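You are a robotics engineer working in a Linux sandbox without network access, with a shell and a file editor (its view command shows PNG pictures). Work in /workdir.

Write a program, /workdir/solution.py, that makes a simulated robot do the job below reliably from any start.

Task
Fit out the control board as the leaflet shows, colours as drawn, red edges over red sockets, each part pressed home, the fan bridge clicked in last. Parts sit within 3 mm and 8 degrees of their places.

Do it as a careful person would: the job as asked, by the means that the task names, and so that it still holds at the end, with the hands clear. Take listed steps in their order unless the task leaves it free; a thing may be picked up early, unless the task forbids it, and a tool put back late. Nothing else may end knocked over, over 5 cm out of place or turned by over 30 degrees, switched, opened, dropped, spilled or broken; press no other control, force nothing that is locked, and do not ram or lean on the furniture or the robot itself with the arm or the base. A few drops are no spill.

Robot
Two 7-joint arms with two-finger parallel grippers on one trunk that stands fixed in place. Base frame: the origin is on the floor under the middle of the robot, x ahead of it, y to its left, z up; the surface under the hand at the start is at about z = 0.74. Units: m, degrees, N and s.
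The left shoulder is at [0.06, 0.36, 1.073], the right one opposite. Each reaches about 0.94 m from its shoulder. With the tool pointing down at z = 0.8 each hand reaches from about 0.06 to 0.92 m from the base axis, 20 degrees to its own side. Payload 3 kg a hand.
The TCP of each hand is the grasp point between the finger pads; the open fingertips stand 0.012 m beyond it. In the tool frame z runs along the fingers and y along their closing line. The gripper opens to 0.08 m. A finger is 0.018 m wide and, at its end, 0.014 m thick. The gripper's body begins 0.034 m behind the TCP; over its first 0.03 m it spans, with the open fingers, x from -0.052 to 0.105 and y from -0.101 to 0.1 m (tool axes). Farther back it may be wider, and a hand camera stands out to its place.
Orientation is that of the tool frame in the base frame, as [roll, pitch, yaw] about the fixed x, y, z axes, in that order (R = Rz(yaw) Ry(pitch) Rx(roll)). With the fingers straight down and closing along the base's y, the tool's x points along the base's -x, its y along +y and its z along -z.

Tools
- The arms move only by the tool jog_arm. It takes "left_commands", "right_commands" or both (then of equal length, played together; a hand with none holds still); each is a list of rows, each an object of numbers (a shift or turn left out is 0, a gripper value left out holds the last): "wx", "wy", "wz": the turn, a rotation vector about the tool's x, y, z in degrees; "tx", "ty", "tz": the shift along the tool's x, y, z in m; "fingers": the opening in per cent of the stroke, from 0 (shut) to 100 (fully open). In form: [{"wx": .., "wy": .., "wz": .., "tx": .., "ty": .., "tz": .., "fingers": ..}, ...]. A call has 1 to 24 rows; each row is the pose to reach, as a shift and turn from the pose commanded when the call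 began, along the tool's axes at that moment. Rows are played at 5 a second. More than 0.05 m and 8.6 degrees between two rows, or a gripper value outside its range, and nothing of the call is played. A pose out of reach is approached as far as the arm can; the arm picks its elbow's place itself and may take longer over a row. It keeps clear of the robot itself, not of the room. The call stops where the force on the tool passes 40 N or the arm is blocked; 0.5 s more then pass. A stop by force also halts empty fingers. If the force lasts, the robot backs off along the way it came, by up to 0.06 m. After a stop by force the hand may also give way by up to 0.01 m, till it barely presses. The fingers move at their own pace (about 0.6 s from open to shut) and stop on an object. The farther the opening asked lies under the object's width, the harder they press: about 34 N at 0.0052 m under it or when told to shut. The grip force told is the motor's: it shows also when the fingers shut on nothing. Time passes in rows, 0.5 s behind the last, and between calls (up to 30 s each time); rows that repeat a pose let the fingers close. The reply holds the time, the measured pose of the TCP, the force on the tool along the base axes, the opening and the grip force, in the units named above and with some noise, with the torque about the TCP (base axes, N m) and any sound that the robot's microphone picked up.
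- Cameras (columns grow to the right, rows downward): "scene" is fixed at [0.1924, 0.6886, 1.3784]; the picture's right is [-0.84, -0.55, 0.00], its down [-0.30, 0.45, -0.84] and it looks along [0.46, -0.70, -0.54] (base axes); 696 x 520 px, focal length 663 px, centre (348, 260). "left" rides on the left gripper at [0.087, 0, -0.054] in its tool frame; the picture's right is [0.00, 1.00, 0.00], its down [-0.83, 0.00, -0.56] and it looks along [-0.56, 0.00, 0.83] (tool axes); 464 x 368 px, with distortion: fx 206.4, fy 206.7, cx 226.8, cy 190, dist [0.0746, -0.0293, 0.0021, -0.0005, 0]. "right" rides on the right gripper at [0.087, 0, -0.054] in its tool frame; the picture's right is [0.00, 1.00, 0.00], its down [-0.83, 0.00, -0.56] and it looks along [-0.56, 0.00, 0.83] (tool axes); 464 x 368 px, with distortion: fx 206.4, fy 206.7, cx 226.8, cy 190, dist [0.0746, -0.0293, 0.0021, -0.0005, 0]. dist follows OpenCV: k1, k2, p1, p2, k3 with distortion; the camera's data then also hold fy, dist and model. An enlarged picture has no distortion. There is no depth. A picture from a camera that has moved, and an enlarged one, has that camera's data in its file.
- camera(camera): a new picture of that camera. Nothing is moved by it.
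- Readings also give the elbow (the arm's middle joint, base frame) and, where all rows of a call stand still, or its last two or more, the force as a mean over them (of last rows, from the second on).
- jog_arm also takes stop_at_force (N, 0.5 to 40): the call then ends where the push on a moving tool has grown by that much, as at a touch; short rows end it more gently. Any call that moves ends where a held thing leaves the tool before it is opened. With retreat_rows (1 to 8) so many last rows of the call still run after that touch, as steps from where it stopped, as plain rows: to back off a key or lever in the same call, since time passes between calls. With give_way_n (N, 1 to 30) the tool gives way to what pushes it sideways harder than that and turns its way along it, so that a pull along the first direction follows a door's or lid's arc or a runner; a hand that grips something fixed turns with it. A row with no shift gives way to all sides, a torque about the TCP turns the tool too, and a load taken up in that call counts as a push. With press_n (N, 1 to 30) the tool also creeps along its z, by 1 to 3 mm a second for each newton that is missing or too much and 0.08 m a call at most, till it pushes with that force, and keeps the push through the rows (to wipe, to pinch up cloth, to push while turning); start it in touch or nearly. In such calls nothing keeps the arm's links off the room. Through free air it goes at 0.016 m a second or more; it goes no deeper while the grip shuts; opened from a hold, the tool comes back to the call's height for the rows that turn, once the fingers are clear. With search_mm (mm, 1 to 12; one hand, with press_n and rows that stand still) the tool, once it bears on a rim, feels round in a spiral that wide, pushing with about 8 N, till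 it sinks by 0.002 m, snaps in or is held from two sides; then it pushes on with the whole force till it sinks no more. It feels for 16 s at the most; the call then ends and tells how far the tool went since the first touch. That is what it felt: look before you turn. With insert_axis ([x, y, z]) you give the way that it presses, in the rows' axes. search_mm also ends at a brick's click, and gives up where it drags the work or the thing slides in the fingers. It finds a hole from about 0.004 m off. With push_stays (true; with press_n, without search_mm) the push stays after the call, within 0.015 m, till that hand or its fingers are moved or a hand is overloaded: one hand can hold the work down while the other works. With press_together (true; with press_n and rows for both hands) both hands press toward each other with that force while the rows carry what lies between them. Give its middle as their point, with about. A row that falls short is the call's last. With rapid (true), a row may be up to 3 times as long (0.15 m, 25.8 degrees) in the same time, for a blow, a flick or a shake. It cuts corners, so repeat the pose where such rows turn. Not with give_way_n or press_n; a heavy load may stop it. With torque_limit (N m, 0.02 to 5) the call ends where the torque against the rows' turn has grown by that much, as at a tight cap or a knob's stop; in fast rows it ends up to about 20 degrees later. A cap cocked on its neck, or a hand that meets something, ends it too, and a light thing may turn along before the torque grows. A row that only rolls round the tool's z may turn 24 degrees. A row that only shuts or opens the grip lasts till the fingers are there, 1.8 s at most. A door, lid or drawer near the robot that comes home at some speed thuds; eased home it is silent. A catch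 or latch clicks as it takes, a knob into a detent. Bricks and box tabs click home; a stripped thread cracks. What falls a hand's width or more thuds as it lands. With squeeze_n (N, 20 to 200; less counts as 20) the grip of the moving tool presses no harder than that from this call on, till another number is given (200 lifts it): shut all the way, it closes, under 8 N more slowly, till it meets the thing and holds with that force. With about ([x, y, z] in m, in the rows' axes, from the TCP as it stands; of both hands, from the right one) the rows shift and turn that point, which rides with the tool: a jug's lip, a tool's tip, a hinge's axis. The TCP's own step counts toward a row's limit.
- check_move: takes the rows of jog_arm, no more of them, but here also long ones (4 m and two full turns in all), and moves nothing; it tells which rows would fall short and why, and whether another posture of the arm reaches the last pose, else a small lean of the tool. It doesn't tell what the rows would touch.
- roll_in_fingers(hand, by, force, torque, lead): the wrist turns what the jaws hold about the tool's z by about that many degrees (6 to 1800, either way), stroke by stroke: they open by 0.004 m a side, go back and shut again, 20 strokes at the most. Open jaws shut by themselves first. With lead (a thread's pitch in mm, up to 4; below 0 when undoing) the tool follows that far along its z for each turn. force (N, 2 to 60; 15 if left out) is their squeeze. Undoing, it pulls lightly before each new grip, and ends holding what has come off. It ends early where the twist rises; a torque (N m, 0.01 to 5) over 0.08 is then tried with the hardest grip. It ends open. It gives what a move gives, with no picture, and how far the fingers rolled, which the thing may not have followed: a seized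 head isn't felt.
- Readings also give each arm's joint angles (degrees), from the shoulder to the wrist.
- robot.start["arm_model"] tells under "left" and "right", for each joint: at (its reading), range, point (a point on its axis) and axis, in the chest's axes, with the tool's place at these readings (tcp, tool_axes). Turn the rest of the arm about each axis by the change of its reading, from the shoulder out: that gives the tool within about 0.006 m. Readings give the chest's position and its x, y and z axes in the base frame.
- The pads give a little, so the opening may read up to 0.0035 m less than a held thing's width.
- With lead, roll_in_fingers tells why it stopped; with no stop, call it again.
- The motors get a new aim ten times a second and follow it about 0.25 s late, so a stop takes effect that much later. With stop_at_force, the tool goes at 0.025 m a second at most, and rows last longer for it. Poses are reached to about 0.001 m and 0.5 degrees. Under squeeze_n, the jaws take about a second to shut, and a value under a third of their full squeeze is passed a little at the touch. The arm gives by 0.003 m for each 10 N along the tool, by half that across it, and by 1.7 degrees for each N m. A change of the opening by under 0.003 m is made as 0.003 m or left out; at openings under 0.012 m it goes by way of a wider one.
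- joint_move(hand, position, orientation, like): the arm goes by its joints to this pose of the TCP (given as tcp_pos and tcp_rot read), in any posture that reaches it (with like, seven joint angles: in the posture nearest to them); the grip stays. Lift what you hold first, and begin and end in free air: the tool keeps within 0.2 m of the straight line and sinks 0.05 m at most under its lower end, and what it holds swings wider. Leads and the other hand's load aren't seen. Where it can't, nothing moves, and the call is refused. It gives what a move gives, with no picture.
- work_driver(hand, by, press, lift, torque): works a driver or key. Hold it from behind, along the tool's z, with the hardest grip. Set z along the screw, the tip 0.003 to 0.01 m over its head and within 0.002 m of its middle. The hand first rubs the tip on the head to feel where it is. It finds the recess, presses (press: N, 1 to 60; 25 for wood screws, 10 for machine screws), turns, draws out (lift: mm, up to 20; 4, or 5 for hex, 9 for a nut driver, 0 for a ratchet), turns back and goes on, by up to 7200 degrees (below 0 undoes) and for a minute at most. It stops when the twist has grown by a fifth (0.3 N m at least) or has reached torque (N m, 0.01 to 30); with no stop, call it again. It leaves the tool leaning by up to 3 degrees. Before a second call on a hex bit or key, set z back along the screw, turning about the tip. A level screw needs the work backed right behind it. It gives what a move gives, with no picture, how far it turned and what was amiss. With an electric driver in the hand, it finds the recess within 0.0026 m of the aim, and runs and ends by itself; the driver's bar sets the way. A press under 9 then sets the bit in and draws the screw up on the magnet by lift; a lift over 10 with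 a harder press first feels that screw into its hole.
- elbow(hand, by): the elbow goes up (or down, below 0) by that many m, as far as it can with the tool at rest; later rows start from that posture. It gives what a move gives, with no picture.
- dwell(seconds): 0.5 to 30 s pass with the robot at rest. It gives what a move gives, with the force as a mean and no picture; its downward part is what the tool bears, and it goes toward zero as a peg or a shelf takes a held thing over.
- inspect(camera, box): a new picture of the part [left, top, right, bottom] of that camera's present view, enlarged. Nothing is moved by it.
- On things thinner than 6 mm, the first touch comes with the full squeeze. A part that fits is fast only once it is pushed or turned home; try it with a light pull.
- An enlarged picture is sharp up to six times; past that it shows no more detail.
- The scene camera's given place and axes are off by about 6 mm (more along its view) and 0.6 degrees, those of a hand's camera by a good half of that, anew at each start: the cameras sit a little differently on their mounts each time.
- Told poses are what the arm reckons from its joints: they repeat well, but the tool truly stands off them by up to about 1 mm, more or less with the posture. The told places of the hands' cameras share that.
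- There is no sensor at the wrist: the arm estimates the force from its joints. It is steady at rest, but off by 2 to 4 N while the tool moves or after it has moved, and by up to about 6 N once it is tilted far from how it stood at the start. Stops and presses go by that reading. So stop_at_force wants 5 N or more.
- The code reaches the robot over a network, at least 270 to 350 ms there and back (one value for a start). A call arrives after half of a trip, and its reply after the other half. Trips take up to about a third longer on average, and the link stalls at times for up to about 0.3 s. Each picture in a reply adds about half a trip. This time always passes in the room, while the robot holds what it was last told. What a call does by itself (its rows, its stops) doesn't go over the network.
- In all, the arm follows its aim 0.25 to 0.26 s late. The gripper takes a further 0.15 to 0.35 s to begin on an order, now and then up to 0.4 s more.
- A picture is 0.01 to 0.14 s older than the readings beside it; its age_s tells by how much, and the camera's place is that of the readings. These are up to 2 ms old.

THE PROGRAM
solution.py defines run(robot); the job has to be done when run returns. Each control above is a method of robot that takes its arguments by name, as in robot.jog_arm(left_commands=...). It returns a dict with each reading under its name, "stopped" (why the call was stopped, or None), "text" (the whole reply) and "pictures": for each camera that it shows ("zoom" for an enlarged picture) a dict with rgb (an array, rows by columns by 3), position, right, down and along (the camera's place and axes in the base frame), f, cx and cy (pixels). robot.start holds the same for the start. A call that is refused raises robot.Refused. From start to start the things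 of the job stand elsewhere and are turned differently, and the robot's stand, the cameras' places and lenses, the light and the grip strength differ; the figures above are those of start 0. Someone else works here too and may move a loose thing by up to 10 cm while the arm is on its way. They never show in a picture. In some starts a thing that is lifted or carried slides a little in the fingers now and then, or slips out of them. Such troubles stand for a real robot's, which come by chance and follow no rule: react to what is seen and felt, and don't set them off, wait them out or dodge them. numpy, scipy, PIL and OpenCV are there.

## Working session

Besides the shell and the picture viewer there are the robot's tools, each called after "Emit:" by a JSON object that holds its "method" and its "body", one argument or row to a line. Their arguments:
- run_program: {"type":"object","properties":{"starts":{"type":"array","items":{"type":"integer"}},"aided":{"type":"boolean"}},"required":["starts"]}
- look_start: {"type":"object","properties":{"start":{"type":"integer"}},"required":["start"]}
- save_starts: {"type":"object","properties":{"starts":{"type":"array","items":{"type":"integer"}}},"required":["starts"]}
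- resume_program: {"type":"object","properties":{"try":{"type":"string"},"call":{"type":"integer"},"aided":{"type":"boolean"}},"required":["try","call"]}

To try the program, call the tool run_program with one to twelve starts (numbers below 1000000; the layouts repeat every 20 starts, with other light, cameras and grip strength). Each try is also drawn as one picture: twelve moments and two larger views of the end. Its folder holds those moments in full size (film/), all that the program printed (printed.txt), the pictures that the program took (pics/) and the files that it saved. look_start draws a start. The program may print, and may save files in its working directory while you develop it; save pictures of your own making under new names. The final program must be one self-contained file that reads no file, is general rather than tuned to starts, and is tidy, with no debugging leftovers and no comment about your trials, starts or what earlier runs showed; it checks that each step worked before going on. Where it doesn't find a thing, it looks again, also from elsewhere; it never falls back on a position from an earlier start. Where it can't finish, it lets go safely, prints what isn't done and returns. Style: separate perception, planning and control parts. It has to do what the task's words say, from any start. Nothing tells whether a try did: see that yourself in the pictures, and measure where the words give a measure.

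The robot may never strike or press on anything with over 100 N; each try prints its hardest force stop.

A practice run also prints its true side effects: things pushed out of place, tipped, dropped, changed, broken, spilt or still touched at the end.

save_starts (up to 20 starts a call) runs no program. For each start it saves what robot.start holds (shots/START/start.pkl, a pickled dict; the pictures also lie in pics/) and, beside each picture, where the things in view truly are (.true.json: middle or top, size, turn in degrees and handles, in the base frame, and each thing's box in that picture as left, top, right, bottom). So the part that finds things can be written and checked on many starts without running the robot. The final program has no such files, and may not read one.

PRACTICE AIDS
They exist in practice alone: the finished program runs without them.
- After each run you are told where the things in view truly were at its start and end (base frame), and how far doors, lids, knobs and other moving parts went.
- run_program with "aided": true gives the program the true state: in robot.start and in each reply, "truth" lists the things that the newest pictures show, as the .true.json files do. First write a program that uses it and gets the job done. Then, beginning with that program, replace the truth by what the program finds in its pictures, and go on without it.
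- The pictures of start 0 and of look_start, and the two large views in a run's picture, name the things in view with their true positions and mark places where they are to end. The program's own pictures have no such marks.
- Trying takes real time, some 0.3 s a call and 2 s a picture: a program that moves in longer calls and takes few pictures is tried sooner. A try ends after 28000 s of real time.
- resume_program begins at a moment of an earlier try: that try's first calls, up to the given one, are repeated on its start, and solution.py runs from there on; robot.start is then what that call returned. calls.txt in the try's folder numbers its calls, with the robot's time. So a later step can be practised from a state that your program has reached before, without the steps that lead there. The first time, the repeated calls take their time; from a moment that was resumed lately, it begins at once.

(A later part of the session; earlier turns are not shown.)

```bash
cd /workdir && cat src/26_layout.py src/30_scene.py src/32_eyes.py
```

```text
# ======================================================================================
# Perception: the cameras, the board, the leaflet, the holders and loose things
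# ======================================================================================

def lattice(x, y, z, step):
    """Points over a level rectangle; all in mm."""
    ticks = [np.linspace(low, high, int((high - low) / step) + 2) for low, high in (x, y)]
    return np.stack(np.meshgrid(*ticks, [z]), -1).reshape(-1, 3) * MM


def across_rim(width, depth, z, apart):
    """Pairs of points just inside and just outside the rim of a level rectangle; all in mm."""
    half = np.array([width, depth, 0]) * MM / 2
    points = lattice(about(0, width), about(0, depth), z, 12)
    outward = np.sign(points) * np.isclose(np.abs(points), half) * [1, 1, 0]
    rim = np.abs(outward).sum(1) == 1
    return [np.concatenate([points[rim] + sign * outward[rim] * gap * MM for gap in apart]) for sign in (-1, 1)]


def masked(view, image):
    """The image with no numbers where the view is blocked, and with a rim of the same."""
    return np.pad(np.where(view.open > 0, image, np.nan).astype(np.float32), 1, constant_values=np.nan)


def contrast(views, images, pairs, frames, most=1.0):
    """For each pose, by how much the images are higher at the first point of each pair than at the second."""
    total = np.zeros(len(frames))
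    for view, image in zip(views, images):
        inner, outer = (sample(masked(view, image), view.pixels(apply(frames, points)) + 1) for points in pairs)
        total += np.nan_to_num(np.clip((inner - outer) / most, -1, 1)).mean(1)
    return total / len(views)


def best_place(rate, around, spans, steps, levels=3):
    """The pose that rates highest when shifted along x, y, z and turned about z (degrees), and its rating."""
    spans, steps = np.array(spans, float), np.array(steps, float)
    for _ in range(levels):
        ticks = [np.arange(-round(span / step), round(span / step) + 1) * step for span, step in zip(spans, steps)]
        moves = np.stack(np.meshgrid(*ticks), -1).reshape(-1, 4)
        frames = np.tile(around, (len(moves), 1, 1))
        frames[:, :3, 3] += moves[:, :3]
        frames[:, :3, :3] = turn("z", moves[:, 3:]) @ around[:3, :3]
        ratings = np.concatenate([rate(frames[n:n + 4000]) for n in range(0, len(frames), 4000)])
        around, spans, steps = frames[ratings.argmax()], np.minimum(spans, steps), steps / 3
    return around, ratings.max()


def white_balance(view):
    """The gains that make the plain surfaces in a picture grey."""
    rgb = view.rgb.reshape(-1, 3)
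    plain = np.median(rgb[(rgb.min(1) > 0.68 * rgb.max(1)) & (rgb.max(1) > 0.25)], 0)
    return plain.mean() / plain


def calibrate_camera(views, openings, levels):
    """How a hand's camera sits off its given place, or None if its pads do not show.

    The views show the hand's own pads at these openings; levels are pairs of a view and the board's pose in it.
    """
    darkness = [-np.log(view.blurred(1.0).mean(2) + 0.05) for view in views]
    rims = [[], []]
    for y in (3, 5, 7):
        for (x, z), (dx, dz) in (((-8.7, -5.2), (-1, -1)), ((8.7, 10.05), (1, 1))):
            for gap in (0.7, 2):
                rims[0].append((x - dx * gap, y, z - dz * gap))
                rims[1].append((x + dx * gap, y, z + dz * gap))
    for z, gap in itertools.product((-2, 2, 6), (0.7, 2)):
        rims[0] += [(8.7, 9.46 - gap, z), (8.7, gap, z)]
        rims[1] += [(8.7, 9.46 + gap, z), (8.7, -gap, z)]

    def rate(frames):
        total = 0
        for view, dark, opening in zip(views, darkness, openings):
            pairs = [np.array(rim) * MM + [0, opening / 2, 0] for rim in rims]
            pairs = [np.concatenate([points, points * [1, -1, 1]]) for points in pairs]
            total += contrast([view], [dark], pairs, view.told @ frames @ inverse(MOUNT), 0.25)
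        return total

    rough, _ = best_place(rate, np.eye(4), (0.012, 0.012, 0.03, 0), (0.0015, 0.0015, 0.003, 1), 2)
    shapes = [pads(opening) for opening in openings]
    start = views[0].told @ rough @ inverse(MOUNT)

    def correction(tool):
        return inverse(MOUNT) @ inverse(tool) @ views[0].told

    def level(tool):
        tilts = [(view.told @ correction(tool) @ inverse(view.camera) @ board)[:2, 2] for view, board in levels]
        return np.r_[np.degrees(np.ravel(tilts)) / 0.05, np.degrees(step_of(correction(tool))[3:]) / 0.5]

    frame, _ = fit_shape(views, shapes, start, (6, 4, 3, 2, 2), level)
    if min(edge_support([view], shape, [frame]) for view, shape in zip(views, shapes)) < 0.45:
        return None
    return correction(frame)


def find_board(views, near=None):
    """The rough pose of the board, and how clearly it shows."""
    pairs = across_rim(200, 140, PCB_TOP, (4, 12))
    pairs[0] = np.concatenate([pairs[0], lattice((-85, 85), (-55, 55), PCB_TOP, 25)])
    pairs[1] = np.resize(pairs[1], pairs[0].shape)
    green = [view.colours[..., GREEN] for view in views]
    around, spans = (pose([0.6, 0, TABLE], turn("z", -90)), (0.3, 0.36, 0, 30)) if near is None else (
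        near, (0.03, 0.03, 0, 10))
    return best_place(lambda frames: contrast(views, green, pairs, frames), around, spans, (0.015, 0.015, 1, 10))


def find_leaflet(views, board):
    """The pose of the leaflet's card behind the board, and how well its print agrees (0 to 1)."""
    ink = np.array([[".+#".index(mark) for mark in line] for line in LEAFLET_PRINT], float)
    rows, columns = np.indices(ink.shape).reshape(2, -1)
    points = apply(LEAFLET_LEAN, np.column_stack([columns * 12 - 204, 254.3 - rows * 11.83, 0 * rows]) * MM)
    images = [masked(view, np.where(view.silhouette(board.shape, board.frame) < 0,
                                    -view.blurred(view.f / 100).mean(2), np.nan)) for view in views]

    def rate(frames):
        total = 0
        for view, image in zip(views, images):
            dark = sample(image, view.pixels(apply(frames, points)) + 1)
            shown = np.isfinite(dark)
            count = shown.sum(1, keepdims=True) + 1e-6
            a, b = (np.where(shown, v - np.where(shown, v, 0).sum(1, keepdims=True) / count, 0)
                    for v in (dark, ink.ravel()))
            total += (a * b).sum(1) / np.sqrt((a * a).sum(1) * (b * b).sum(1) + 1e-6) * np.sqrt(shown.mean(1))
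        return total / len(views)

    foot, agreement = best_place(rate, board.frame @ pose([0, 0.17, 0]), (0.12, 0.24, 0, 30), (0.012, 0.015, 1, 5))
    return foot @ LEAFLET_LEAN, agreement


def find_holder(views, around, span, degrees):
    """The pose of a grey holder, and how clearly it shows."""
    pairs = across_rim(160, 110, 4, (2.5, 7))
    darkness = [np.where(view.expected.any(2) | (view.colours[..., NONE] < 0.5), np.nan,
                         -np.log(view.blurred(1.0).mean(2) + 0.02)) for view in views]
    return best_place(lambda frames: contrast(views, darkness, pairs, frames, 0.08), around,
                      (span, span, 0, degrees), (0.008, 0.008, 1, 6))


@dataclass
class Sighting:
    """A patch on the table that nothing known accounts for: its length, and its areas by colour."""
    point: np.ndarray
    length: float
    areas: np.ndarray

    @property
    def vivid(self):
        return self.areas.sum() - self.areas[BLACK]


def standing_out(view):
    """Where a picture is vivid, or much darker than its surroundings."""
    value = view.rgb.max(2)
    small = cv2.resize((value * 200).astype(np.uint8), None, fx=0.2, fy=0.2, interpolation=cv2.INTER_AREA)
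    around = cv2.resize(cv2.medianBlur(small, 2 * int(view.f / 40) + 3), value.shape[::-1]) / 200
    marks = view.colours.copy()
    marks[..., [NONE, PALE]] = 0
    marks[..., BLACK] *= value < 0.45 * around
    return marks * view.open[..., None]


def sightings(view):
    fresh = standing_out(view) * (1 - view.expected)
    mask = cv2.morphologyEx((fresh.max(2) > 0.5).astype(np.uint8), cv2.MORPH_CLOSE, np.ones((3, 3), np.uint8))
    count, labels, stats, centres = cv2.connectedComponentsWithStats(mask)
    found = []
    for n in range(1, count):
        point = view.on_level(centres[n], TABLE + 0.012)
        pixel = apply(inverse(view.camera), point)[2] / view.f
        steep = angle_between(view.camera[:3, 3] - point, UP) < 62
        if steep and stats[n, 4] * pixel ** 2 > 30e-6 and stats[n, 2:4].max() * pixel < 0.22:
            found.append(Sighting(point, stats[n, 2:4].max() * pixel, fresh[labels == n].sum(0) * pixel ** 2))
    return found


# ======================================================================================
# Perception: what is known of the table
# ======================================================================================

@dataclass(eq=False)
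class Thing:
    shape: Shape
    frame: np.ndarray
    kind: Kind = None

    @property
    def middle(self):
        return apply(self.frame, self.shape.centre)


def part_at(kind, frame):
    return Thing(kind.shape, frame, kind)


def gripper_at(tool, opening):
    return [Thing(fingers(opening), tool), Thing(PALM, tool)]


@dataclass
class Scene:
    board: Thing = None
    leaflet: Thing = None
    holders: list = field(default_factory=list)
    loose: list = field(default_factory=list)
    seated: list = field(default_factory=list)

    def things(self, without=None):
        known = [self.board, self.leaflet] + self.holders + self.loose + self.seated
        return [thing for thing in known if thing is not None and thing is not without]

    def obstacles(self, without=None):
        if self.board is None:
            return [Thing(TABLE_TOP, pose([0, 0, TABLE]))]
        return [Thing(shape, pose([*self.board.frame[:2, 3], TABLE])) for shape in (TABLE_TOP, WALLS)] + [
            Thing(CAPACITORS, self.board.frame)] + self.things(without)

    def socket(self, number):
        """The frame of a part that sits in this socket."""
        name, x, y = BOARD_SOCKETS[number]
        return self.board.frame @ pose(np.array([x, y, PCB_TOP + SOCKET_HEIGHT[name]]) * MM)

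    def on_table(self, point):
        x, y = (point - self.board.frame[:3, 3])[:2]
        return -0.24 < x < 0.36 and -0.56 < y < 0.53


class Eyes:
    """Turns the pictures of the hands' cameras into poses; it never moves the robot."""

    def __init__(self, body, scene):
        self.body, self.scene = body, scene
        self.corrections = dict.fromkeys(HANDS, np.eye(4))
        self.balances = dict.fromkeys(HANDS, np.ones(3))
        self.finders = {kind: Finder(kind.shape) for kind in set(STEPS)}

    def plain(self, hand, point=None, size=None):
        """The camera's whole picture, or one of about this size round a point."""
        picture = self.body.picture(hand, point, size, self.corrections[hand])
        return View(picture, self.corrections[hand], self.balances[hand])

    def look(self, hand, point=None, size=None, known=()):
        """A picture in which the grippers and the known things are noted."""
        view = self.plain(hand, point, size)
        for shape in (fingers(self.body.width(hand)), Shape(PALM.boxes[:2])):
            view.block(shape, self.body.tool(hand))
        for thing in gripper_at(self.body.tool(OTHER[hand]), self.body.width(OTHER[hand])):
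            view.block(thing.shape, thing.frame)
        self.note(view, known)
        return view

    def note(self, view, things):
        coarse = view.f < 300
        for thing in things:
            if thing is self.scene.leaflet:
                view.expect(thing.shape, thing.frame, 10 * MM, True)
            elif thing in self.scene.holders:
                view.expect(Shape([np.r_[piece[:7], BLACK] for piece in thing.shape.boxes]), thing.frame, 4 * MM, False)
            else:
                view.expect(thing.shape, thing.frame, 2.5 * MM, coarse or thing.kind is not None)

    def place_leaflet(self, views):
        if views:
            frame, agreement = find_leaflet(views, self.scene.board)
            if agreement > 0.45 or self.scene.leaflet is None:
                self.scene.leaflet = Thing(LEAFLET, frame)

    def place_holders(self, named_views):
        self.scene.holders = []
        for side in HANDS:
            views = [copy.copy(view) for view in named_views.get(side, [])]
            for view in views:
                view.expected, view.hidden_by = view.expected.copy(), []
                self.note(view, [self.scene.board, self.scene.leaflet])
            if views:
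                frame, clearness = find_holder(views, self.scene.board.frame @ pose([-0.25 * SIDE[side], -0.02, 0]), 0.16, 42)
                if clearness > 0.4:
                    self.scene.holders.append(Thing(holder_shape(side), frame))

    def fit_board(self, views, reaches):
        """The board's pose as these views have it, or None where it does not show clearly."""
        board = self.scene.board
        hold = held_near(board.frame, np.array([4, 4, 2]) * MM, np.array([0.1, 0.1, 1]))
        frame, seen = fit_shape(views, board.shape, board.frame, reaches, hold)
        return frame if edge_support(views, board.shape, seen) > 0.55 else None

    def read_board(self, view):
        """The socket for each step of the leaflet, going by the colours on the board."""
        def share(number, colour, points):
            pixels = view.pixels(points, self.scene.socket(number))
            return sample(view.colours[..., colour], pixels[None]).mean()

        numbers = {name: [n for n, socket in enumerate(BOARD_SOCKETS) if socket[0] == name] for name in SOCKET_HEIGHT}
        patch, rim = lattice((-2, 2), (-8, 8), -SOCKET_HEIGHT["driver"], 2), lattice((-9, 9), (-2, 2), 0, 2)
        numbers["driver"].sort(key=lambda n: share(n, GOLD, patch) > 0.3)
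        numbers["fuse"].sort(key=lambda n: share(n, RED, rim) - share(n, GOLD, rim))
        colours = [GOLD, RED] if numbers["fuse"][0] < numbers["fuse"][1] else [RED, GOLD]
        self.scene.board.shape = board_shape(colours)
        return [n for name in SOCKET_HEIGHT for n in numbers[name]]

    def confirm(self, kind, views, frame, shift, degrees, axes_of=None):
        """A part's pose near the one expected, or None if the views do not bear one out."""
        finder = self.finders[kind]
        hold = held_near(frame, np.asarray(shift), np.asarray(degrees), axes_of)
        scale = views[0].f / distance(apply(frame, kind.shape.centre), views[0].camera[:3, 3])
        first = max(4, min(2.5 * MM * scale, 26))
        match = max((finder.refine(views, frame, np.geomspace(reach, 2, 7), hold) for reach in (first, first / 2)),
                    key=lambda match: match.score)
        return match if match.good else None

    def in_hand(self, kind, view, tool, expected):
        """The pose of a part between the fingers, or None."""
        match = self.confirm(kind, [view], expected, np.array([1.5, 0.6, 1.5]) * MM, (2, 5, 2), tool)
        if match is None or match.support < 0.75:
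            fresh = self.finders[kind].search([view], apply(expected, kind.shape.centre))
            if fresh.good and (match is None or fresh.score > match.score + 0.03):
                return fresh
        return match

    def identify(self, views, near, kinds):
        """The part that two close views show about at this place, or None."""
        rays, areas = [], 0
        for view in views:
            patches = patches_toward(view, near, 0.07 if kinds == [BRIDGE] else 0.018)
            if patches:
                middle = np.average([patch.point for patch in patches], 0, [patch.areas.sum() for patch in patches])
                rays.append((view.camera[:3, 3], unit(middle - view.camera[:3, 3])))
                areas = areas + sum(patch.areas for patch in patches)
        if len(rays) < len(views):
            return None
        across = [np.eye(3) - np.outer(along, along) for _, along in rays]
        middle = np.linalg.solve(sum(across) + 0.02 * np.eye(3),
                                 sum(a @ origin for a, (origin, _) in zip(across, rays)) + 0.02 * near)
        found = [(self.finders[kind].search(views, middle), kind) for kind in kinds if areas[kind.colour] > 20e-6]
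        found = [(match.score * kind.shape.radius, match, kind) for match, kind in found if match.good]
        if not found:
            return None
        _, match, kind = max(found, key=lambda entry: entry[0])
        return part_at(kind, settled(kind, match.frame))


def settled(kind, frame):
    """A measured pose, put right on the table where it all but touches it."""
    above = apply(frame, kind.shape.corners)[:, 2].min() - TABLE
    return shifted(frame, -above * UP) if above < 1.8 * MM else frame


def patches_toward(view, point, within):
    """The sightings that lie about on the line of sight to a point."""
    eye = view.camera[:3, 3]
    return [patch for patch in sightings(view)
            if np.linalg.norm(np.cross(patch.point - eye, unit(point - eye))) < within]


def still_there(views, part):
    """False if the views show bare table where the part lay."""
    shares = []
    for view in views:
        mask = (view.silhouette(part.shape, part.frame) >= 0) & (view.open > 0)
        if mask.sum() > 30:
            shares.append(standing_out(view).max(2)[mask].mean())
    return max(shares, default=1) > 0.12
```

```bash
cd /workdir && cat src/50_body.py src/52_scout.py src/54_fitter.py; cat dev/dbg.py dev/build.sh
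```

```text
# ======================================================================================
# Control: readings and plain moves
# ======================================================================================

@dataclass
class Load:
    """What a hand holds, and the opening that it read when it took hold."""
    kind: Kind
    grip: Grip
    reading: float


class Body:
    def __init__(self, robot):
        self.robot, self.reading = robot, robot.start
        chest = pose(robot.start["chest position"], np.transpose(robot.start["chest axes"]))
        self.arms = {hand: Arm(robot.start["arm_model"][hand], chest) for hand in HANDS}
        self.offsets = dict.fromkeys(HANDS, np.eye(4))
        self.loads = dict.fromkeys(HANDS)

    def told(self, hand):
        return pose(self.reading[f"{hand}_tcp_pos"], turn("xyz", self.reading[f"{hand}_tcp_rot"]))

    def tool(self, hand):
        """The tool's pose in the frame of its camera's pictures."""
        return self.told(hand) @ self.offsets[hand]

    def posture(self, hand):
        return np.radians(self.reading[f"{hand}_joint angles"])

    def width(self, hand):
        return self.reading[f"{hand}_width"]

    def held(self, hand):
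        """The pose of the part in a hand."""
        return self.tool(hand) @ inverse(self.loads[hand].grip.tool)

    def picture(self, hand, point, size, correction):
        if point is None:
            picture = self.robot.camera(camera=hand)["pictures"][hand]
        else:
            lens = self.robot.start["pictures"][hand]
            x, y, depth = apply(inverse(self.tool(hand) @ MOUNT @ correction), point)
            whole = np.array(np.shape(lens["rgb"])[1::-1])
            half = whole / 2 * np.clip(lens["f"] * size / depth / whole[1], 0.17, 1)
            middle = np.array([x, y]) / depth * lens["f"] * (1 + lens["dist"][0] * (x * x + y * y) / depth ** 2)
            middle = np.clip(middle + [lens["cx"], lens["cy"]], half, whole - half)
            corners = np.rint(np.r_[middle - half, middle + half]).astype(int).tolist()
            picture = self.robot.inspect(camera=hand, box=corners)["pictures"]["zoom"]
        camera = pose(picture["position"], axes(picture["down"], picture["along"]))
        self.offsets[hand] = inverse(self.told(hand)) @ camera @ inverse(MOUNT)
        return picture

    def play(self, hand, rows, **options):
        """Plays rows; tells whether they ran to their end."""
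        self.reading = self.robot.jog_arm(**{f"{hand}_commands": rows}, **options)
        return not self.reading["stopped"]

    def jog(self, hand, target, opening=None, pace=0.04, **options):
        """Moves the tool straight to a pose, at most pace metres a row; tells whether it got there."""
        step = step_of(inverse(self.tool(hand)) @ target)
        step[3:] = np.degrees(step[3:])
        count = min(24, int(max(np.linalg.norm(step[:3]) / pace, np.linalg.norm(step[3:]) / 7)) + 1)
        rows = [dict(zip(("tx", "ty", "tz", "wx", "wy", "wz"), (step * (n + 1) / count).tolist())) for n in range(count)]
        if opening is not None:
            rows = [dict(row, fingers=min(100.0, 100 * opening / STROKE)) for row in rows]
        return self.play(hand, rows, **options) and distance(self.tool(hand)[:3, 3], target[:3, 3]) < 4 * MM

    def set_fingers(self, hand, opening):
        self.play(hand, [{"fingers": min(100.0, 100 * opening / STROKE)}] * 2)

    def press(self, hand, direction, force, **options):
        """Pushes along a direction of the base frame till the force is reached."""
        along = (direction @ self.tool(hand)[:3, :3]).tolist()
        self.play(hand, [{"tz": 0.0}] * 8, press_n=force, insert_axis=along, **options)

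    def swing(self, hand, posture):
        """Goes to a posture by the joints; tells whether it got there."""
        target = self.arms[hand].forward(posture)[0][0]
        orientation = Rotation.from_matrix(target[:3, :3]).as_euler("xyz", degrees=True)
        try:
            self.reading = self.robot.joint_move(hand=hand, position=target[:3, 3].tolist(),
                                                 orientation=orientation.tolist(), like=np.degrees(posture).tolist())
        except self.robot.Refused:
            return False
        return not self.reading["stopped"]


# ======================================================================================
# Control: getting about and looking round
# ======================================================================================

class Scout:
    """Carries the hands from place to place, and their cameras to whatever has to be found."""

    def __init__(self, robot):
        self.body, self.scene = Body(robot), Scene()
        self.eyes, self.planner = Eyes(self.body, self.scene), Planner(self.body.arms, self.scene)
        for hand in HANDS:
            self.eyes.balances[hand] = white_balance(View(robot.start["pictures"][hand]))

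    def check_load(self, hand):
        load = self.body.loads[hand]
        if load and self.body.width(hand) < load.reading - min(4 * MM, 0.5 * load.reading):
            if self.body.width(hand) < 2 * MM:
                self.body.loads[hand] = None
                raise Trouble(f"the {load.kind.name} slipped out of the fingers")
            load.reading = self.body.width(hand)

    def travel(self, hand, posture):
        body, other = self.body, OTHER[hand]
        limbs = self.planner.limbs(other, body.posture(other), body.width(other))
        limbs += [part_at(body.loads[other].kind, body.held(other))] if body.loads[other] else []
        for attempt in range(3):
            routes = self.planner.routes(hand, body.posture(hand), posture, body.width(hand), body.loads[hand], limbs)
            stops = next(itertools.islice(routes, attempt, None), None)
            arrived = stops is not None and all(body.swing(hand, stop) for stop in stops)
            self.check_load(hand)
            if arrived:
                return
        raise Trouble(f"no free way for the {hand} hand")

    def rest(self, hand):
        if np.abs(self.body.posture(hand) - self.planner.rests[hand]).max() > 0.25:
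            self.travel(hand, self.planner.rests[hand])

    def go_alone(self, hand, posture):
        self.rest(OTHER[hand])
        self.travel(hand, posture)

    def open_wide(self, hand):
        if self.body.loads[hand] is None and self.body.width(hand) < 0.9 * STROKE:
            self.body.set_fingers(hand, STROKE)

    def look_at(self, hand, point, ways, size=None, known=()):
        """A picture of a point, taken in the first of the ways that is free."""
        found = self.planner.viewpoints(hand, point, ways)
        if not found:
            raise Trouble("no place to look from")
        self.go_alone(hand, found[0][0])
        self.open_wide(hand)
        return self.eyes.look(hand, None if size is None else point, size, known)

    def on_board(self, x, y):
        return apply(self.scene.board.frame, [x, y, 0.035])

    def find_board(self):
        for hand in HANDS:
            self.rest(hand)
        for hand, x, y in (("right", 0.59, -0.1), ("left", 0.59, 0.12), ("right", 0.68, -0.25), ("left", 0.5, 0)):
            view = self.look_at(hand, np.array([x, y, TABLE]), [(0, 0, 0.44)])
            frame, clearness = find_board([view])
            if clearness > 0.4:
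                self.scene.board = Thing(board_shape(), frame)
                self.eyes.place_leaflet([view])
                return
        raise Trouble("the board is nowhere to be seen")

    def calibrate(self, hand):
        """Finds how the hand's camera sits, from the board's level top and the hand's own pads."""
        board, levels = self.scene.board, []
        for yaw in (-70, 70):
            view = self.look_at(hand, self.on_board(0, -0.01), [(yaw, 0, 0.22), (yaw * 0.7, 0, 0.27)], 0.2)
            frame, seen = fit_shape([view], board.shape, find_board([view], board.frame)[0], (20, 12, 8, 5, 3, 2))
            if edge_support([view], board.shape, seen) > 0.7 and angle_between(frame[:3, 2], UP) < 2:
                levels.append((view, frame))
        for tilt in (10, 25, 0):
            tool = pose([0.45, SIDE[hand] * 0.38, 1.03], turn("y", tilt) @ DOWN)
            self.travel(hand, self.planner.stances(hand, [tool], [])[0].posture)
            views, openings = [], []
            for opening, size in ((0.012, 0.04), (0.04, 0.064), (STROKE, 0.095)):
                self.body.set_fingers(hand, opening)
                views.append(self.eyes.plain(hand, self.body.tool(hand)[:3, 3], size))
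                openings.append(self.body.width(hand))
            correction = calibrate_camera(views, openings, levels)
            if correction is not None:
                self.eyes.corrections[hand] = correction
                return
        raise Trouble(f"the {hand} camera does not show its own finger pads")

    def read_board(self):
        """Measures the board, and gives the socket for each step."""
        for yaw in (0, 12, -12):
            view = self.look_at("right", self.on_board(0, 0), [(yaw, 12, 0.22), (yaw, 5, 0.27)], 0.2)
            frame = self.eyes.fit_board([view], (24, 16, 10, 6, 4, 3, 2))
            if frame is not None:
                self.scene.board.frame = frame
                sockets = self.eyes.read_board(view)
                self.scene.board.frame = pose([*frame[:2, 3], TABLE], axes(frame[:3, 1], UP))
                return sockets
        raise Trouble("the board could not be measured")

    def wide_views(self, round_number):
        """Pictures of the whole table top; each round takes them from other places."""
        yaw, aside = ((0, 0), (30, 0.05), (-30, -0.05), (60, -0.1), (-60, 0.1))[round_number % 5]
        views = {}
        for hand, name, x, y, tilt, away in (("left", "left", -0.26, 0.08, 10, 0.32), ("left", "left", -0.26, -0.08, 10, 0.32),
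                                             ("right", "middle", 0, -0.04, 0, 0.38), ("right", "middle", 0, 0.06, 0, 0.33),
                                             ("right", "right", 0.26, 0.08, 10, 0.32), ("right", "right", 0.26, -0.08, 10, 0.32)):
            ways = [(yaw, tilt, away), (yaw, tilt, away + 0.06), (0, 0, away + 0.06)]
            if self.planner.viewpoints(hand, self.on_board(x + aside, y), ways):
                views.setdefault(name, []).append(self.look_at(hand, self.on_board(x + aside, y), ways))
        return views

    def examine(self, point, kinds, round_number=0):
        """Looks closely at a place from two sides; gives the part that lies there, or None."""
        away, size = (0.22, 0.19) if kinds == [BRIDGE] else (0.17, 0.06)
        yaws = np.roll([-35, 35, 0, -70, 70, -110, 110], -2 * round_number)
        ways = [(yaw, tilt, away + farther) for tilt, farther in ((0, 0), (15, 0.03), (-10, 0.08)) for yaw in yaws]
        for hand in sorted(HANDS, key=lambda hand: SIDE[hand] * (self.scene.board.frame[1, 3] - point[1])):
            found = self.planner.viewpoints(hand, point, ways)
            views = []
            for posture, _ in found[:1] + [way for way in found if abs(way[1] - found[0][1]) > 50][:1]:
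                self.go_alone(hand, posture)
                self.open_wide(hand)
                views.append(self.eyes.look(hand, point, size, self.scene.things()))
                if not patches_toward(views[-1], point, size / 2):
                    return None
            if views:
                return self.eyes.identify(views, point, kinds)
        return None

    def missing(self):
        """The kinds of the parts that are not accounted for."""
        kinds = list(STEPS)
        for thing in self.scene.loose + self.scene.seated + [load for load in self.body.loads.values() if load]:
            kinds.remove(thing.kind)
        return kinds

    def survey(self, round_number):
        """Looks the table over, and measures every part on it that is not known yet."""
        scene, named = self.scene, self.wide_views(round_number)
        views = sum(named.values(), [])
        self.eyes.place_leaflet(named.get("middle", []))
        self.eyes.place_holders(named)
        scene.loose = [part for part in scene.loose if still_there(views, part)]
        for view in views:
            self.eyes.note(view, scene.things())
        tried = []
        while self.missing() and len(tried) < 30:
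            patches = [patch for view in views for patch in sightings(view) if scene.on_table(patch.point)
                       and all(distance(patch.point, point) > 0.012 for point in tried)]
            if not patches:
                break
            patch = max(patches, key=lambda patch: (patch.vivid > 15e-6, patch.point[1] < scene.board.frame[1, 3],
                                                    patch.vivid))
            large = patch.length > 0.06 and patch.areas[ORANGE] > 600e-6
            kinds = [kind for kind in set(self.missing()) if (kind is BRIDGE) == large]
            tried.append(patch.point)
            part = self.examine(patch.point + 0.012 * large * UP, kinds, round_number) if kinds else None
            if part:
                scene.loose.append(part)
                for view in views:
                    self.eyes.note(view, [part])


# ======================================================================================
# Control: picking up, handing over and seating
# ======================================================================================

LAST_LOOK = 0.035
TOUCH = 9


class Fitter(Scout):
    def measure_load(self, hand, known=()):
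        """Sees how the part really sits between the fingers; gives the picture."""
        load, expected = self.body.loads[hand], self.body.held(hand)
        middle = apply(expected, load.kind.shape.centre)
        view = self.eyes.look(hand, None if load.kind is BRIDGE else middle, 0.05, known)
        tool = self.body.tool(hand)
        match = self.eyes.in_hand(load.kind, view, tool, tool @ inverse(load.grip.tool))
        if match is None:
            raise Trouble(f"the {load.kind.name} does not show between the fingers")
        load.grip = Grip(inverse(match.frame) @ tool, load.grip.width)
        return view

    def close_on(self, hand, kind, frame, grip):
        """Goes down round a part, feeling for anything in the way, and takes hold of it."""
        body, start = self.body, self.body.tool(hand)
        if body.jog(hand, frame @ grip.tool, stop_at_force=TOUCH):
            body.set_fingers(hand, 0)
            if grip.width * 0.4 < body.width(hand) < grip.opening - MM:
                body.loads[hand] = Load(kind, Grip(inverse(frame) @ body.tool(hand), grip.width), body.width(hand))
                return
            body.set_fingers(hand, grip.opening)
        body.jog(hand, backed(start, LAST_LOOK))
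        raise Trouble(f"the {hand} hand got no hold of the {kind.name}")

    def pick_up(self, part, pick):
        body, hand, kind = self.body, pick.stance.hand, part.kind
        self.go_alone(hand, pick.stance.hover)
        body.jog(hand, backed(pick.stance.tool, LAST_LOOK), pick.grip.opening)
        view = self.eyes.look(hand, None if kind is BRIDGE else part.middle, 0.06, self.scene.things(part))
        match = self.eyes.confirm(kind, [view], part.frame, np.array([1.5, 1.5, 0.5]) * MM, 1.5)
        if match is None:
            self.scene.loose.remove(part)
            body.jog(hand, pick.stance.tool @ pose([0, 0, -HOVER]))
            raise Trouble(f"the {kind.name} is no longer where it was")
        frame = match.frame
        body.jog(hand, backed(frame @ pick.grip.tool, 0.022))
        self.scene.loose.remove(part)
        self.close_on(hand, kind, frame, pick.grip)
        body.jog(hand, shifted(body.tool(hand), 0.015 * UP), pace=0.005)
        body.jog(hand, shifted(body.tool(hand), 0.05 * UP), pace=0.02)
        self.check_load(hand)
        self.measure_load(hand, self.scene.things())

    def pass_over(self, meeting):
        body, giver, taker, top = self.body, meeting.giver.hand, meeting.taker.hand, meeting.top
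        load = body.loads[giver]
        self.go_alone(giver, meeting.giver.posture)
        body.set_fingers(taker, top.opening)
        self.travel(taker, meeting.taker.hover)
        body.jog(taker, backed(body.held(giver) @ top.tool, LAST_LOOK))
        self.check_load(giver)
        view = self.eyes.look(taker, apply(body.held(giver), load.kind.shape.centre), 0.055, self.scene.things())
        match = self.eyes.confirm(load.kind, [view], body.held(giver), 1.2 * MM, 1.0)
        if match is None:
            body.jog(taker, backed(body.tool(taker), LAST_LOOK))
            self.measure_load(giver, self.scene.things())
            raise Trouble(f"the {load.kind.name} did not sit in the {giver} hand as expected")
        body.jog(taker, backed(match.frame @ top.tool, 0.022))
        self.close_on(taker, load.kind, match.frame, top)
        body.loads[giver] = None
        body.set_fingers(giver, load.grip.opening)
        body.jog(giver, backed(body.tool(giver), HOVER), pace=0.015)
        self.check_load(taker)
        self.rest(giver)
        self.measure_load(taker, self.scene.things())

    def put_down(self, hand):
        body, load = self.body, self.body.loads[hand]
        stance = self.planner.putting_down(hand, load.kind, load.grip)
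        if stance is None:
            raise Trouble(f"no place to put the {load.kind.name} down")
        self.go_alone(hand, stance.hover)
        body.jog(hand, shifted(stance.tool, 0.012 * UP), pace=0.02)
        self.check_load(hand)
        body.jog(hand, shifted(stance.tool, -0.5 * MM * UP), pace=0.002, stop_at_force=6)
        middle = apply(body.held(hand), load.kind.shape.centre)
        self.let_go(hand, load.grip.opening + 6 * MM)
        part = self.examine(middle, [load.kind])
        if part:
            self.scene.loose.append(part)

    def let_go(self, hand, opening):
        self.body.loads[hand] = None
        self.body.set_fingers(hand, opening)
        self.body.jog(hand, backed(self.body.tool(hand), HOVER), pace=0.015)

    def seat(self, stance, socket):
        body, hand = self.body, stance.hand
        load = body.loads[hand]
        kind, depth = load.kind, -load.kind.shape.low[2]
        self.go_alone(hand, stance.hover)
        body.jog(hand, shifted(stance.tool, (depth + 0.014) * UP), pace=0.02)
        self.check_load(hand)
        self.measure_load(hand, self.scene.things())
        view = self.eyes.look(hand, None, None, self.scene.seated)
        view.block(kind.shape, body.held(hand))
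        board = self.eyes.fit_board([view], (8, 5, 4, 3, 2, 2))
        if board is None:
            raise Trouble("the board does not show clearly")
        seat = min((board @ inverse(self.scene.board.frame) @ seat for seat in self.planner.seats(kind, socket)),
                   key=lambda seat: angle_of(inverse(seat) @ body.held(hand)))
        target = seat @ load.grip.tool
        body.jog(hand, shifted(target, (depth + 0.003) * UP), pace=0.01)
        body.jog(hand, shifted(target, -0.002 * UP), pace=0.002, stop_at_force=10)
        self.note("touch", seat, hand)
        body.press(hand, -UP, 28)
        self.note("press", seat, hand)
        if body.held(hand)[2, 3] - seat[2, 3] > 2.5 * MM:
            body.press(hand, -UP, 28, search_mm=3)
            self.note("search", seat, hand)
        self.let_go(hand, load.grip.opening - 2 * MM)
        self.scene.seated.append(part_at(kind, self.scene.socket(socket)))
        self.note("after", seat, hand, kind)

    def advance(self, kind, socket, round_number):
        """Does the next thing that brings a part of this kind toward its socket."""
        hand = next((hand for hand in HANDS if self.body.loads[hand]), None)
        if hand is None:
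            parts = [part for part in self.scene.loose if part.kind is kind]
            picks = [(part, self.planner.pick(part, socket)) for part in parts]
            picks = [(part, pick) for part, pick in picks if pick]
            if picks:
                return self.pick_up(*max(picks, key=lambda pair: pair[1].merit))
            self.survey(round_number)
            raise Trouble(f"no {kind.name} was within reach")
        grip = self.body.loads[hand].grip
        stance = self.planner.seating(hand, kind, grip, socket)
        if stance:
            return self.seat(stance, socket)
        meeting = self.planner.handover(hand, kind, grip, socket)
        return self.pass_over(meeting) if meeting else self.put_down(hand)


def run(robot):
    fitter = Fitter(robot)
    fitter.find_board()
    for hand in HANDS:
        fitter.calibrate(hand)
    sockets = fitter.read_board()
    fitter.survey(0)
    for number, (kind, socket) in enumerate(zip(STEPS, sockets)):
        troubles = 0
        while len(fitter.scene.seated) == number and troubles < 5:
            try:
                fitter.advance(kind, socket, troubles)
            except Trouble as trouble:
                troubles += 1
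                print("trouble:", trouble)
        if len(fitter.scene.seated) == number:
            break
    for hand in HANDS:
        fitter.rest(hand)


# ---- dev instrumentation ----
import pickle,time,os,traceback
np.set_printoptions(precision=2,suppress=True,linewidth=220)
_LOG=open('log.txt','w'); _N=[0]; _T0=time.time(); _B=[None]
def log(*a):
    print('%6.1f'%(_B[0].reading['time'] if _B[0] else 0),*a,file=_LOG); _LOG.flush()
def _ov(views,items,name):
    ims=[]
    for k,v in enumerate(views):
        s=1.5; im=cv2.resize(np.clip(v.rgb[:,:,::-1]*255,0,255).astype(np.uint8),None,fx=s,fy=s,interpolation=cv2.INTER_CUBIC)
        for sh,T,col in items:
            T=T[k] if isinstance(T,list) else T
            for p in outline(v,sh,T,3/s,0)[1]:
                q=(p+0.5)*s-0.5; im[int(round(q[1])),int(round(q[0]))]=col
        ims.append(cv2.resize(im[::-1,::-1],(696,552)))
    _N[0]+=1; f='o%03d_%s'%(_N[0],name); cv2.imwrite(f+'.jpg',np.hstack(ims),[1,92]); return f
def _pv(views): return [dict(rgb=(v.rgb*200).astype(np.uint8),f=v.f,centre=v.centre,told=v.told,camera=v.camera,open=v.open.astype(np.uint8),expected=np.packbits(v.expected>0),hidden=[(s.boxes,T) for s,T in v.hidden_by]) for v in views]
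def _d(A,B):
    s=step_of(inverse(A)@B); return '%s %s'%((s[:3]*1000).round(1),np.degrees(s[3:]).round(1))
def _wrap(cls,name,after=None,before=None):
    f=getattr(cls,name)
    def g(self,*a,**k):
        if before: before(self,*a,**k)
        r=f(self,*a,**k)
        if after: after(self,r,*a,**k)
        return r
    setattr(cls,name,g)
def _init(self,r,*a): _B[0]=self
_wrap(Body,'__init__',_init)
def _play(self,r,hand,rows,**o):
    t=self.reading['text']; extra=t[:t.find('time:')].strip()
    if extra or 'sound' in t or 'heard' in t: log('   play',hand,o,'|',extra[:300],'|',[l for l in t.split('\n') if 'sound' in l or 'heard' in l])
_wrap(Body,'play',_play)
def _swing(self,r,hand,p):
    e=np.degrees(np.abs(self.posture(hand)-p).max())
    if not r or e>12: log('   swing',hand,r,'%.0f'%e,np.degrees(p).round(),self.reading['stopped'])
_wrap(Body,'swing',_swing)
def _confirm(self,r,kind,views,frame,*a,**k):
    m=r or self.finders[kind].rate(views,frame,[frame]*len(views))
    f=_ov(views,[(kind.shape,frame,(255,0,255))]+([(kind.shape,m.seen,(255,255,0))] if r else []),'conf')
    pickle.dump((_pv(views),kind.name,frame,a,k),open(f+'.pkl','wb')) if (not r or m.support<0.7) else 0
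    log('  confirm',kind.name,'OK' if r else 'FAIL',f,'s%.2f c%.2f'%(m.support,m.colour),_d(frame,m.frame))
_wrap(Eyes,'confirm',_confirm)
def _ident(self,r,views,near,kinds):
    f=_ov(views,[(r.shape,r.frame,(255,255,0))] if r else [],'id')
    if not r: pickle.dump((_pv(views),near,[k.name for k in kinds]),open(f+'.pkl','wb'))
    log('  identify',f,r and r.kind.name,r and (r.middle*1000).round(),r and 'tilt %.0f'%angle_between(r.frame[:3,2],UP))
_wrap(Eyes,'identify',_ident)
def _fb(self,r,views,reaches):
    T=self.scene.board.frame if r is None else r
    log('  board',_ov(views,[(self.scene.board.shape,T,(255,255,0))],'board'),r is not None and _d(self.scene.board.frame,r),'s%.2f'%edge_support(views,self.scene.board.shape,[T]*len(views)))
_wrap(Eyes,'fit_board',_fb)
_wrap(Scout,'calibrate',lambda self,r,hand: log('calib',hand,_d(np.eye(4),self.eyes.corrections[hand])))
_wrap(Scout,'read_board',lambda self,r: log('sockets',r,self.scene.board.frame[:3,3]*1000))
_wrap(Scout,'survey',lambda self,r,n: log('surveyed; missing',[k.name for k in self.missing()],'holders',len(self.scene.holders),'leaflet',(apply(inverse(self.scene.board.frame),self.scene.leaflet.frame[:3,3])*1000).round()),lambda self,n: log('SURVEY',n))
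_wrap(Fitter,'pick_up',None,lambda self,part,p: log('PICK',part.kind.name,p.stance.hand,'w%.1f lean%.0f own%.0f m%.2f'%(p.grip.width*1000,lean_of(p.stance.tool),lean_of(p.grip.tool),p.merit),'at',(p.grip.tool[:3,3]*1000).round(1),'close',p.grip.tool[:3,1]))
_wrap(Fitter,'pass_over',None,lambda self,m: log('PASS',m.giver.hand,'top w%.1f tip%.1f close%s m%.2f z%.2f'%(m.top.width*1000,(m.top.tool[2,3]-FINGERTIP)*1000,m.top.tool[:3,1],m.top.merit,m.giver.tool[2,3])))
_wrap(Fitter,'put_down',None,lambda self,h: log('PUT',h))
_wrap(Fitter,'seat',None,lambda self,s,n: log('SEAT',s.hand,n))
_wrap(Fitter,'close_on',lambda self,r,h,*a: log('  closed',h,self.body.width(h),self.body.reading[h+'_grip_force'],self.body.reading[h+'_contact_force']))
def _note(self,what,seat,hand,kind=None):
    if kind:
        v=self.eyes.look(hand,None if kind is BRIDGE else apply(seat,kind.shape.centre),0.06)
        self.eyes.confirm(kind,[v],seat,np.array([0.3,0.3,3])*MM,3)
    else: log('  ',what,_d(seat,self.body.held(hand)),self.body.reading[hand+'_contact_force'],self.body.width(hand))
Fitter.note=_note
_print=print
_run=run
def run(robot):
    global print
    def print(*a,**k):
        if not k: log('PRINT',*a)
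        _print(*a,**k)
    try: _run(robot)
    except Exception: log(traceback.format_exc()); raise
    log('END real %.0f'%(time.time()-_T0))
#!/bin/bash
# builds dev/sol.py from src/*; with an argument also writes solution.py (plus optional extra dev file)
cd /workdir; cat src/*.py > dev/sol.py
if [ "$1" = final ]; then cp dev/sol.py solution.py; elif [ -n "$1" ]; then cat dev/sol.py "$@" > solution.py; fi
```

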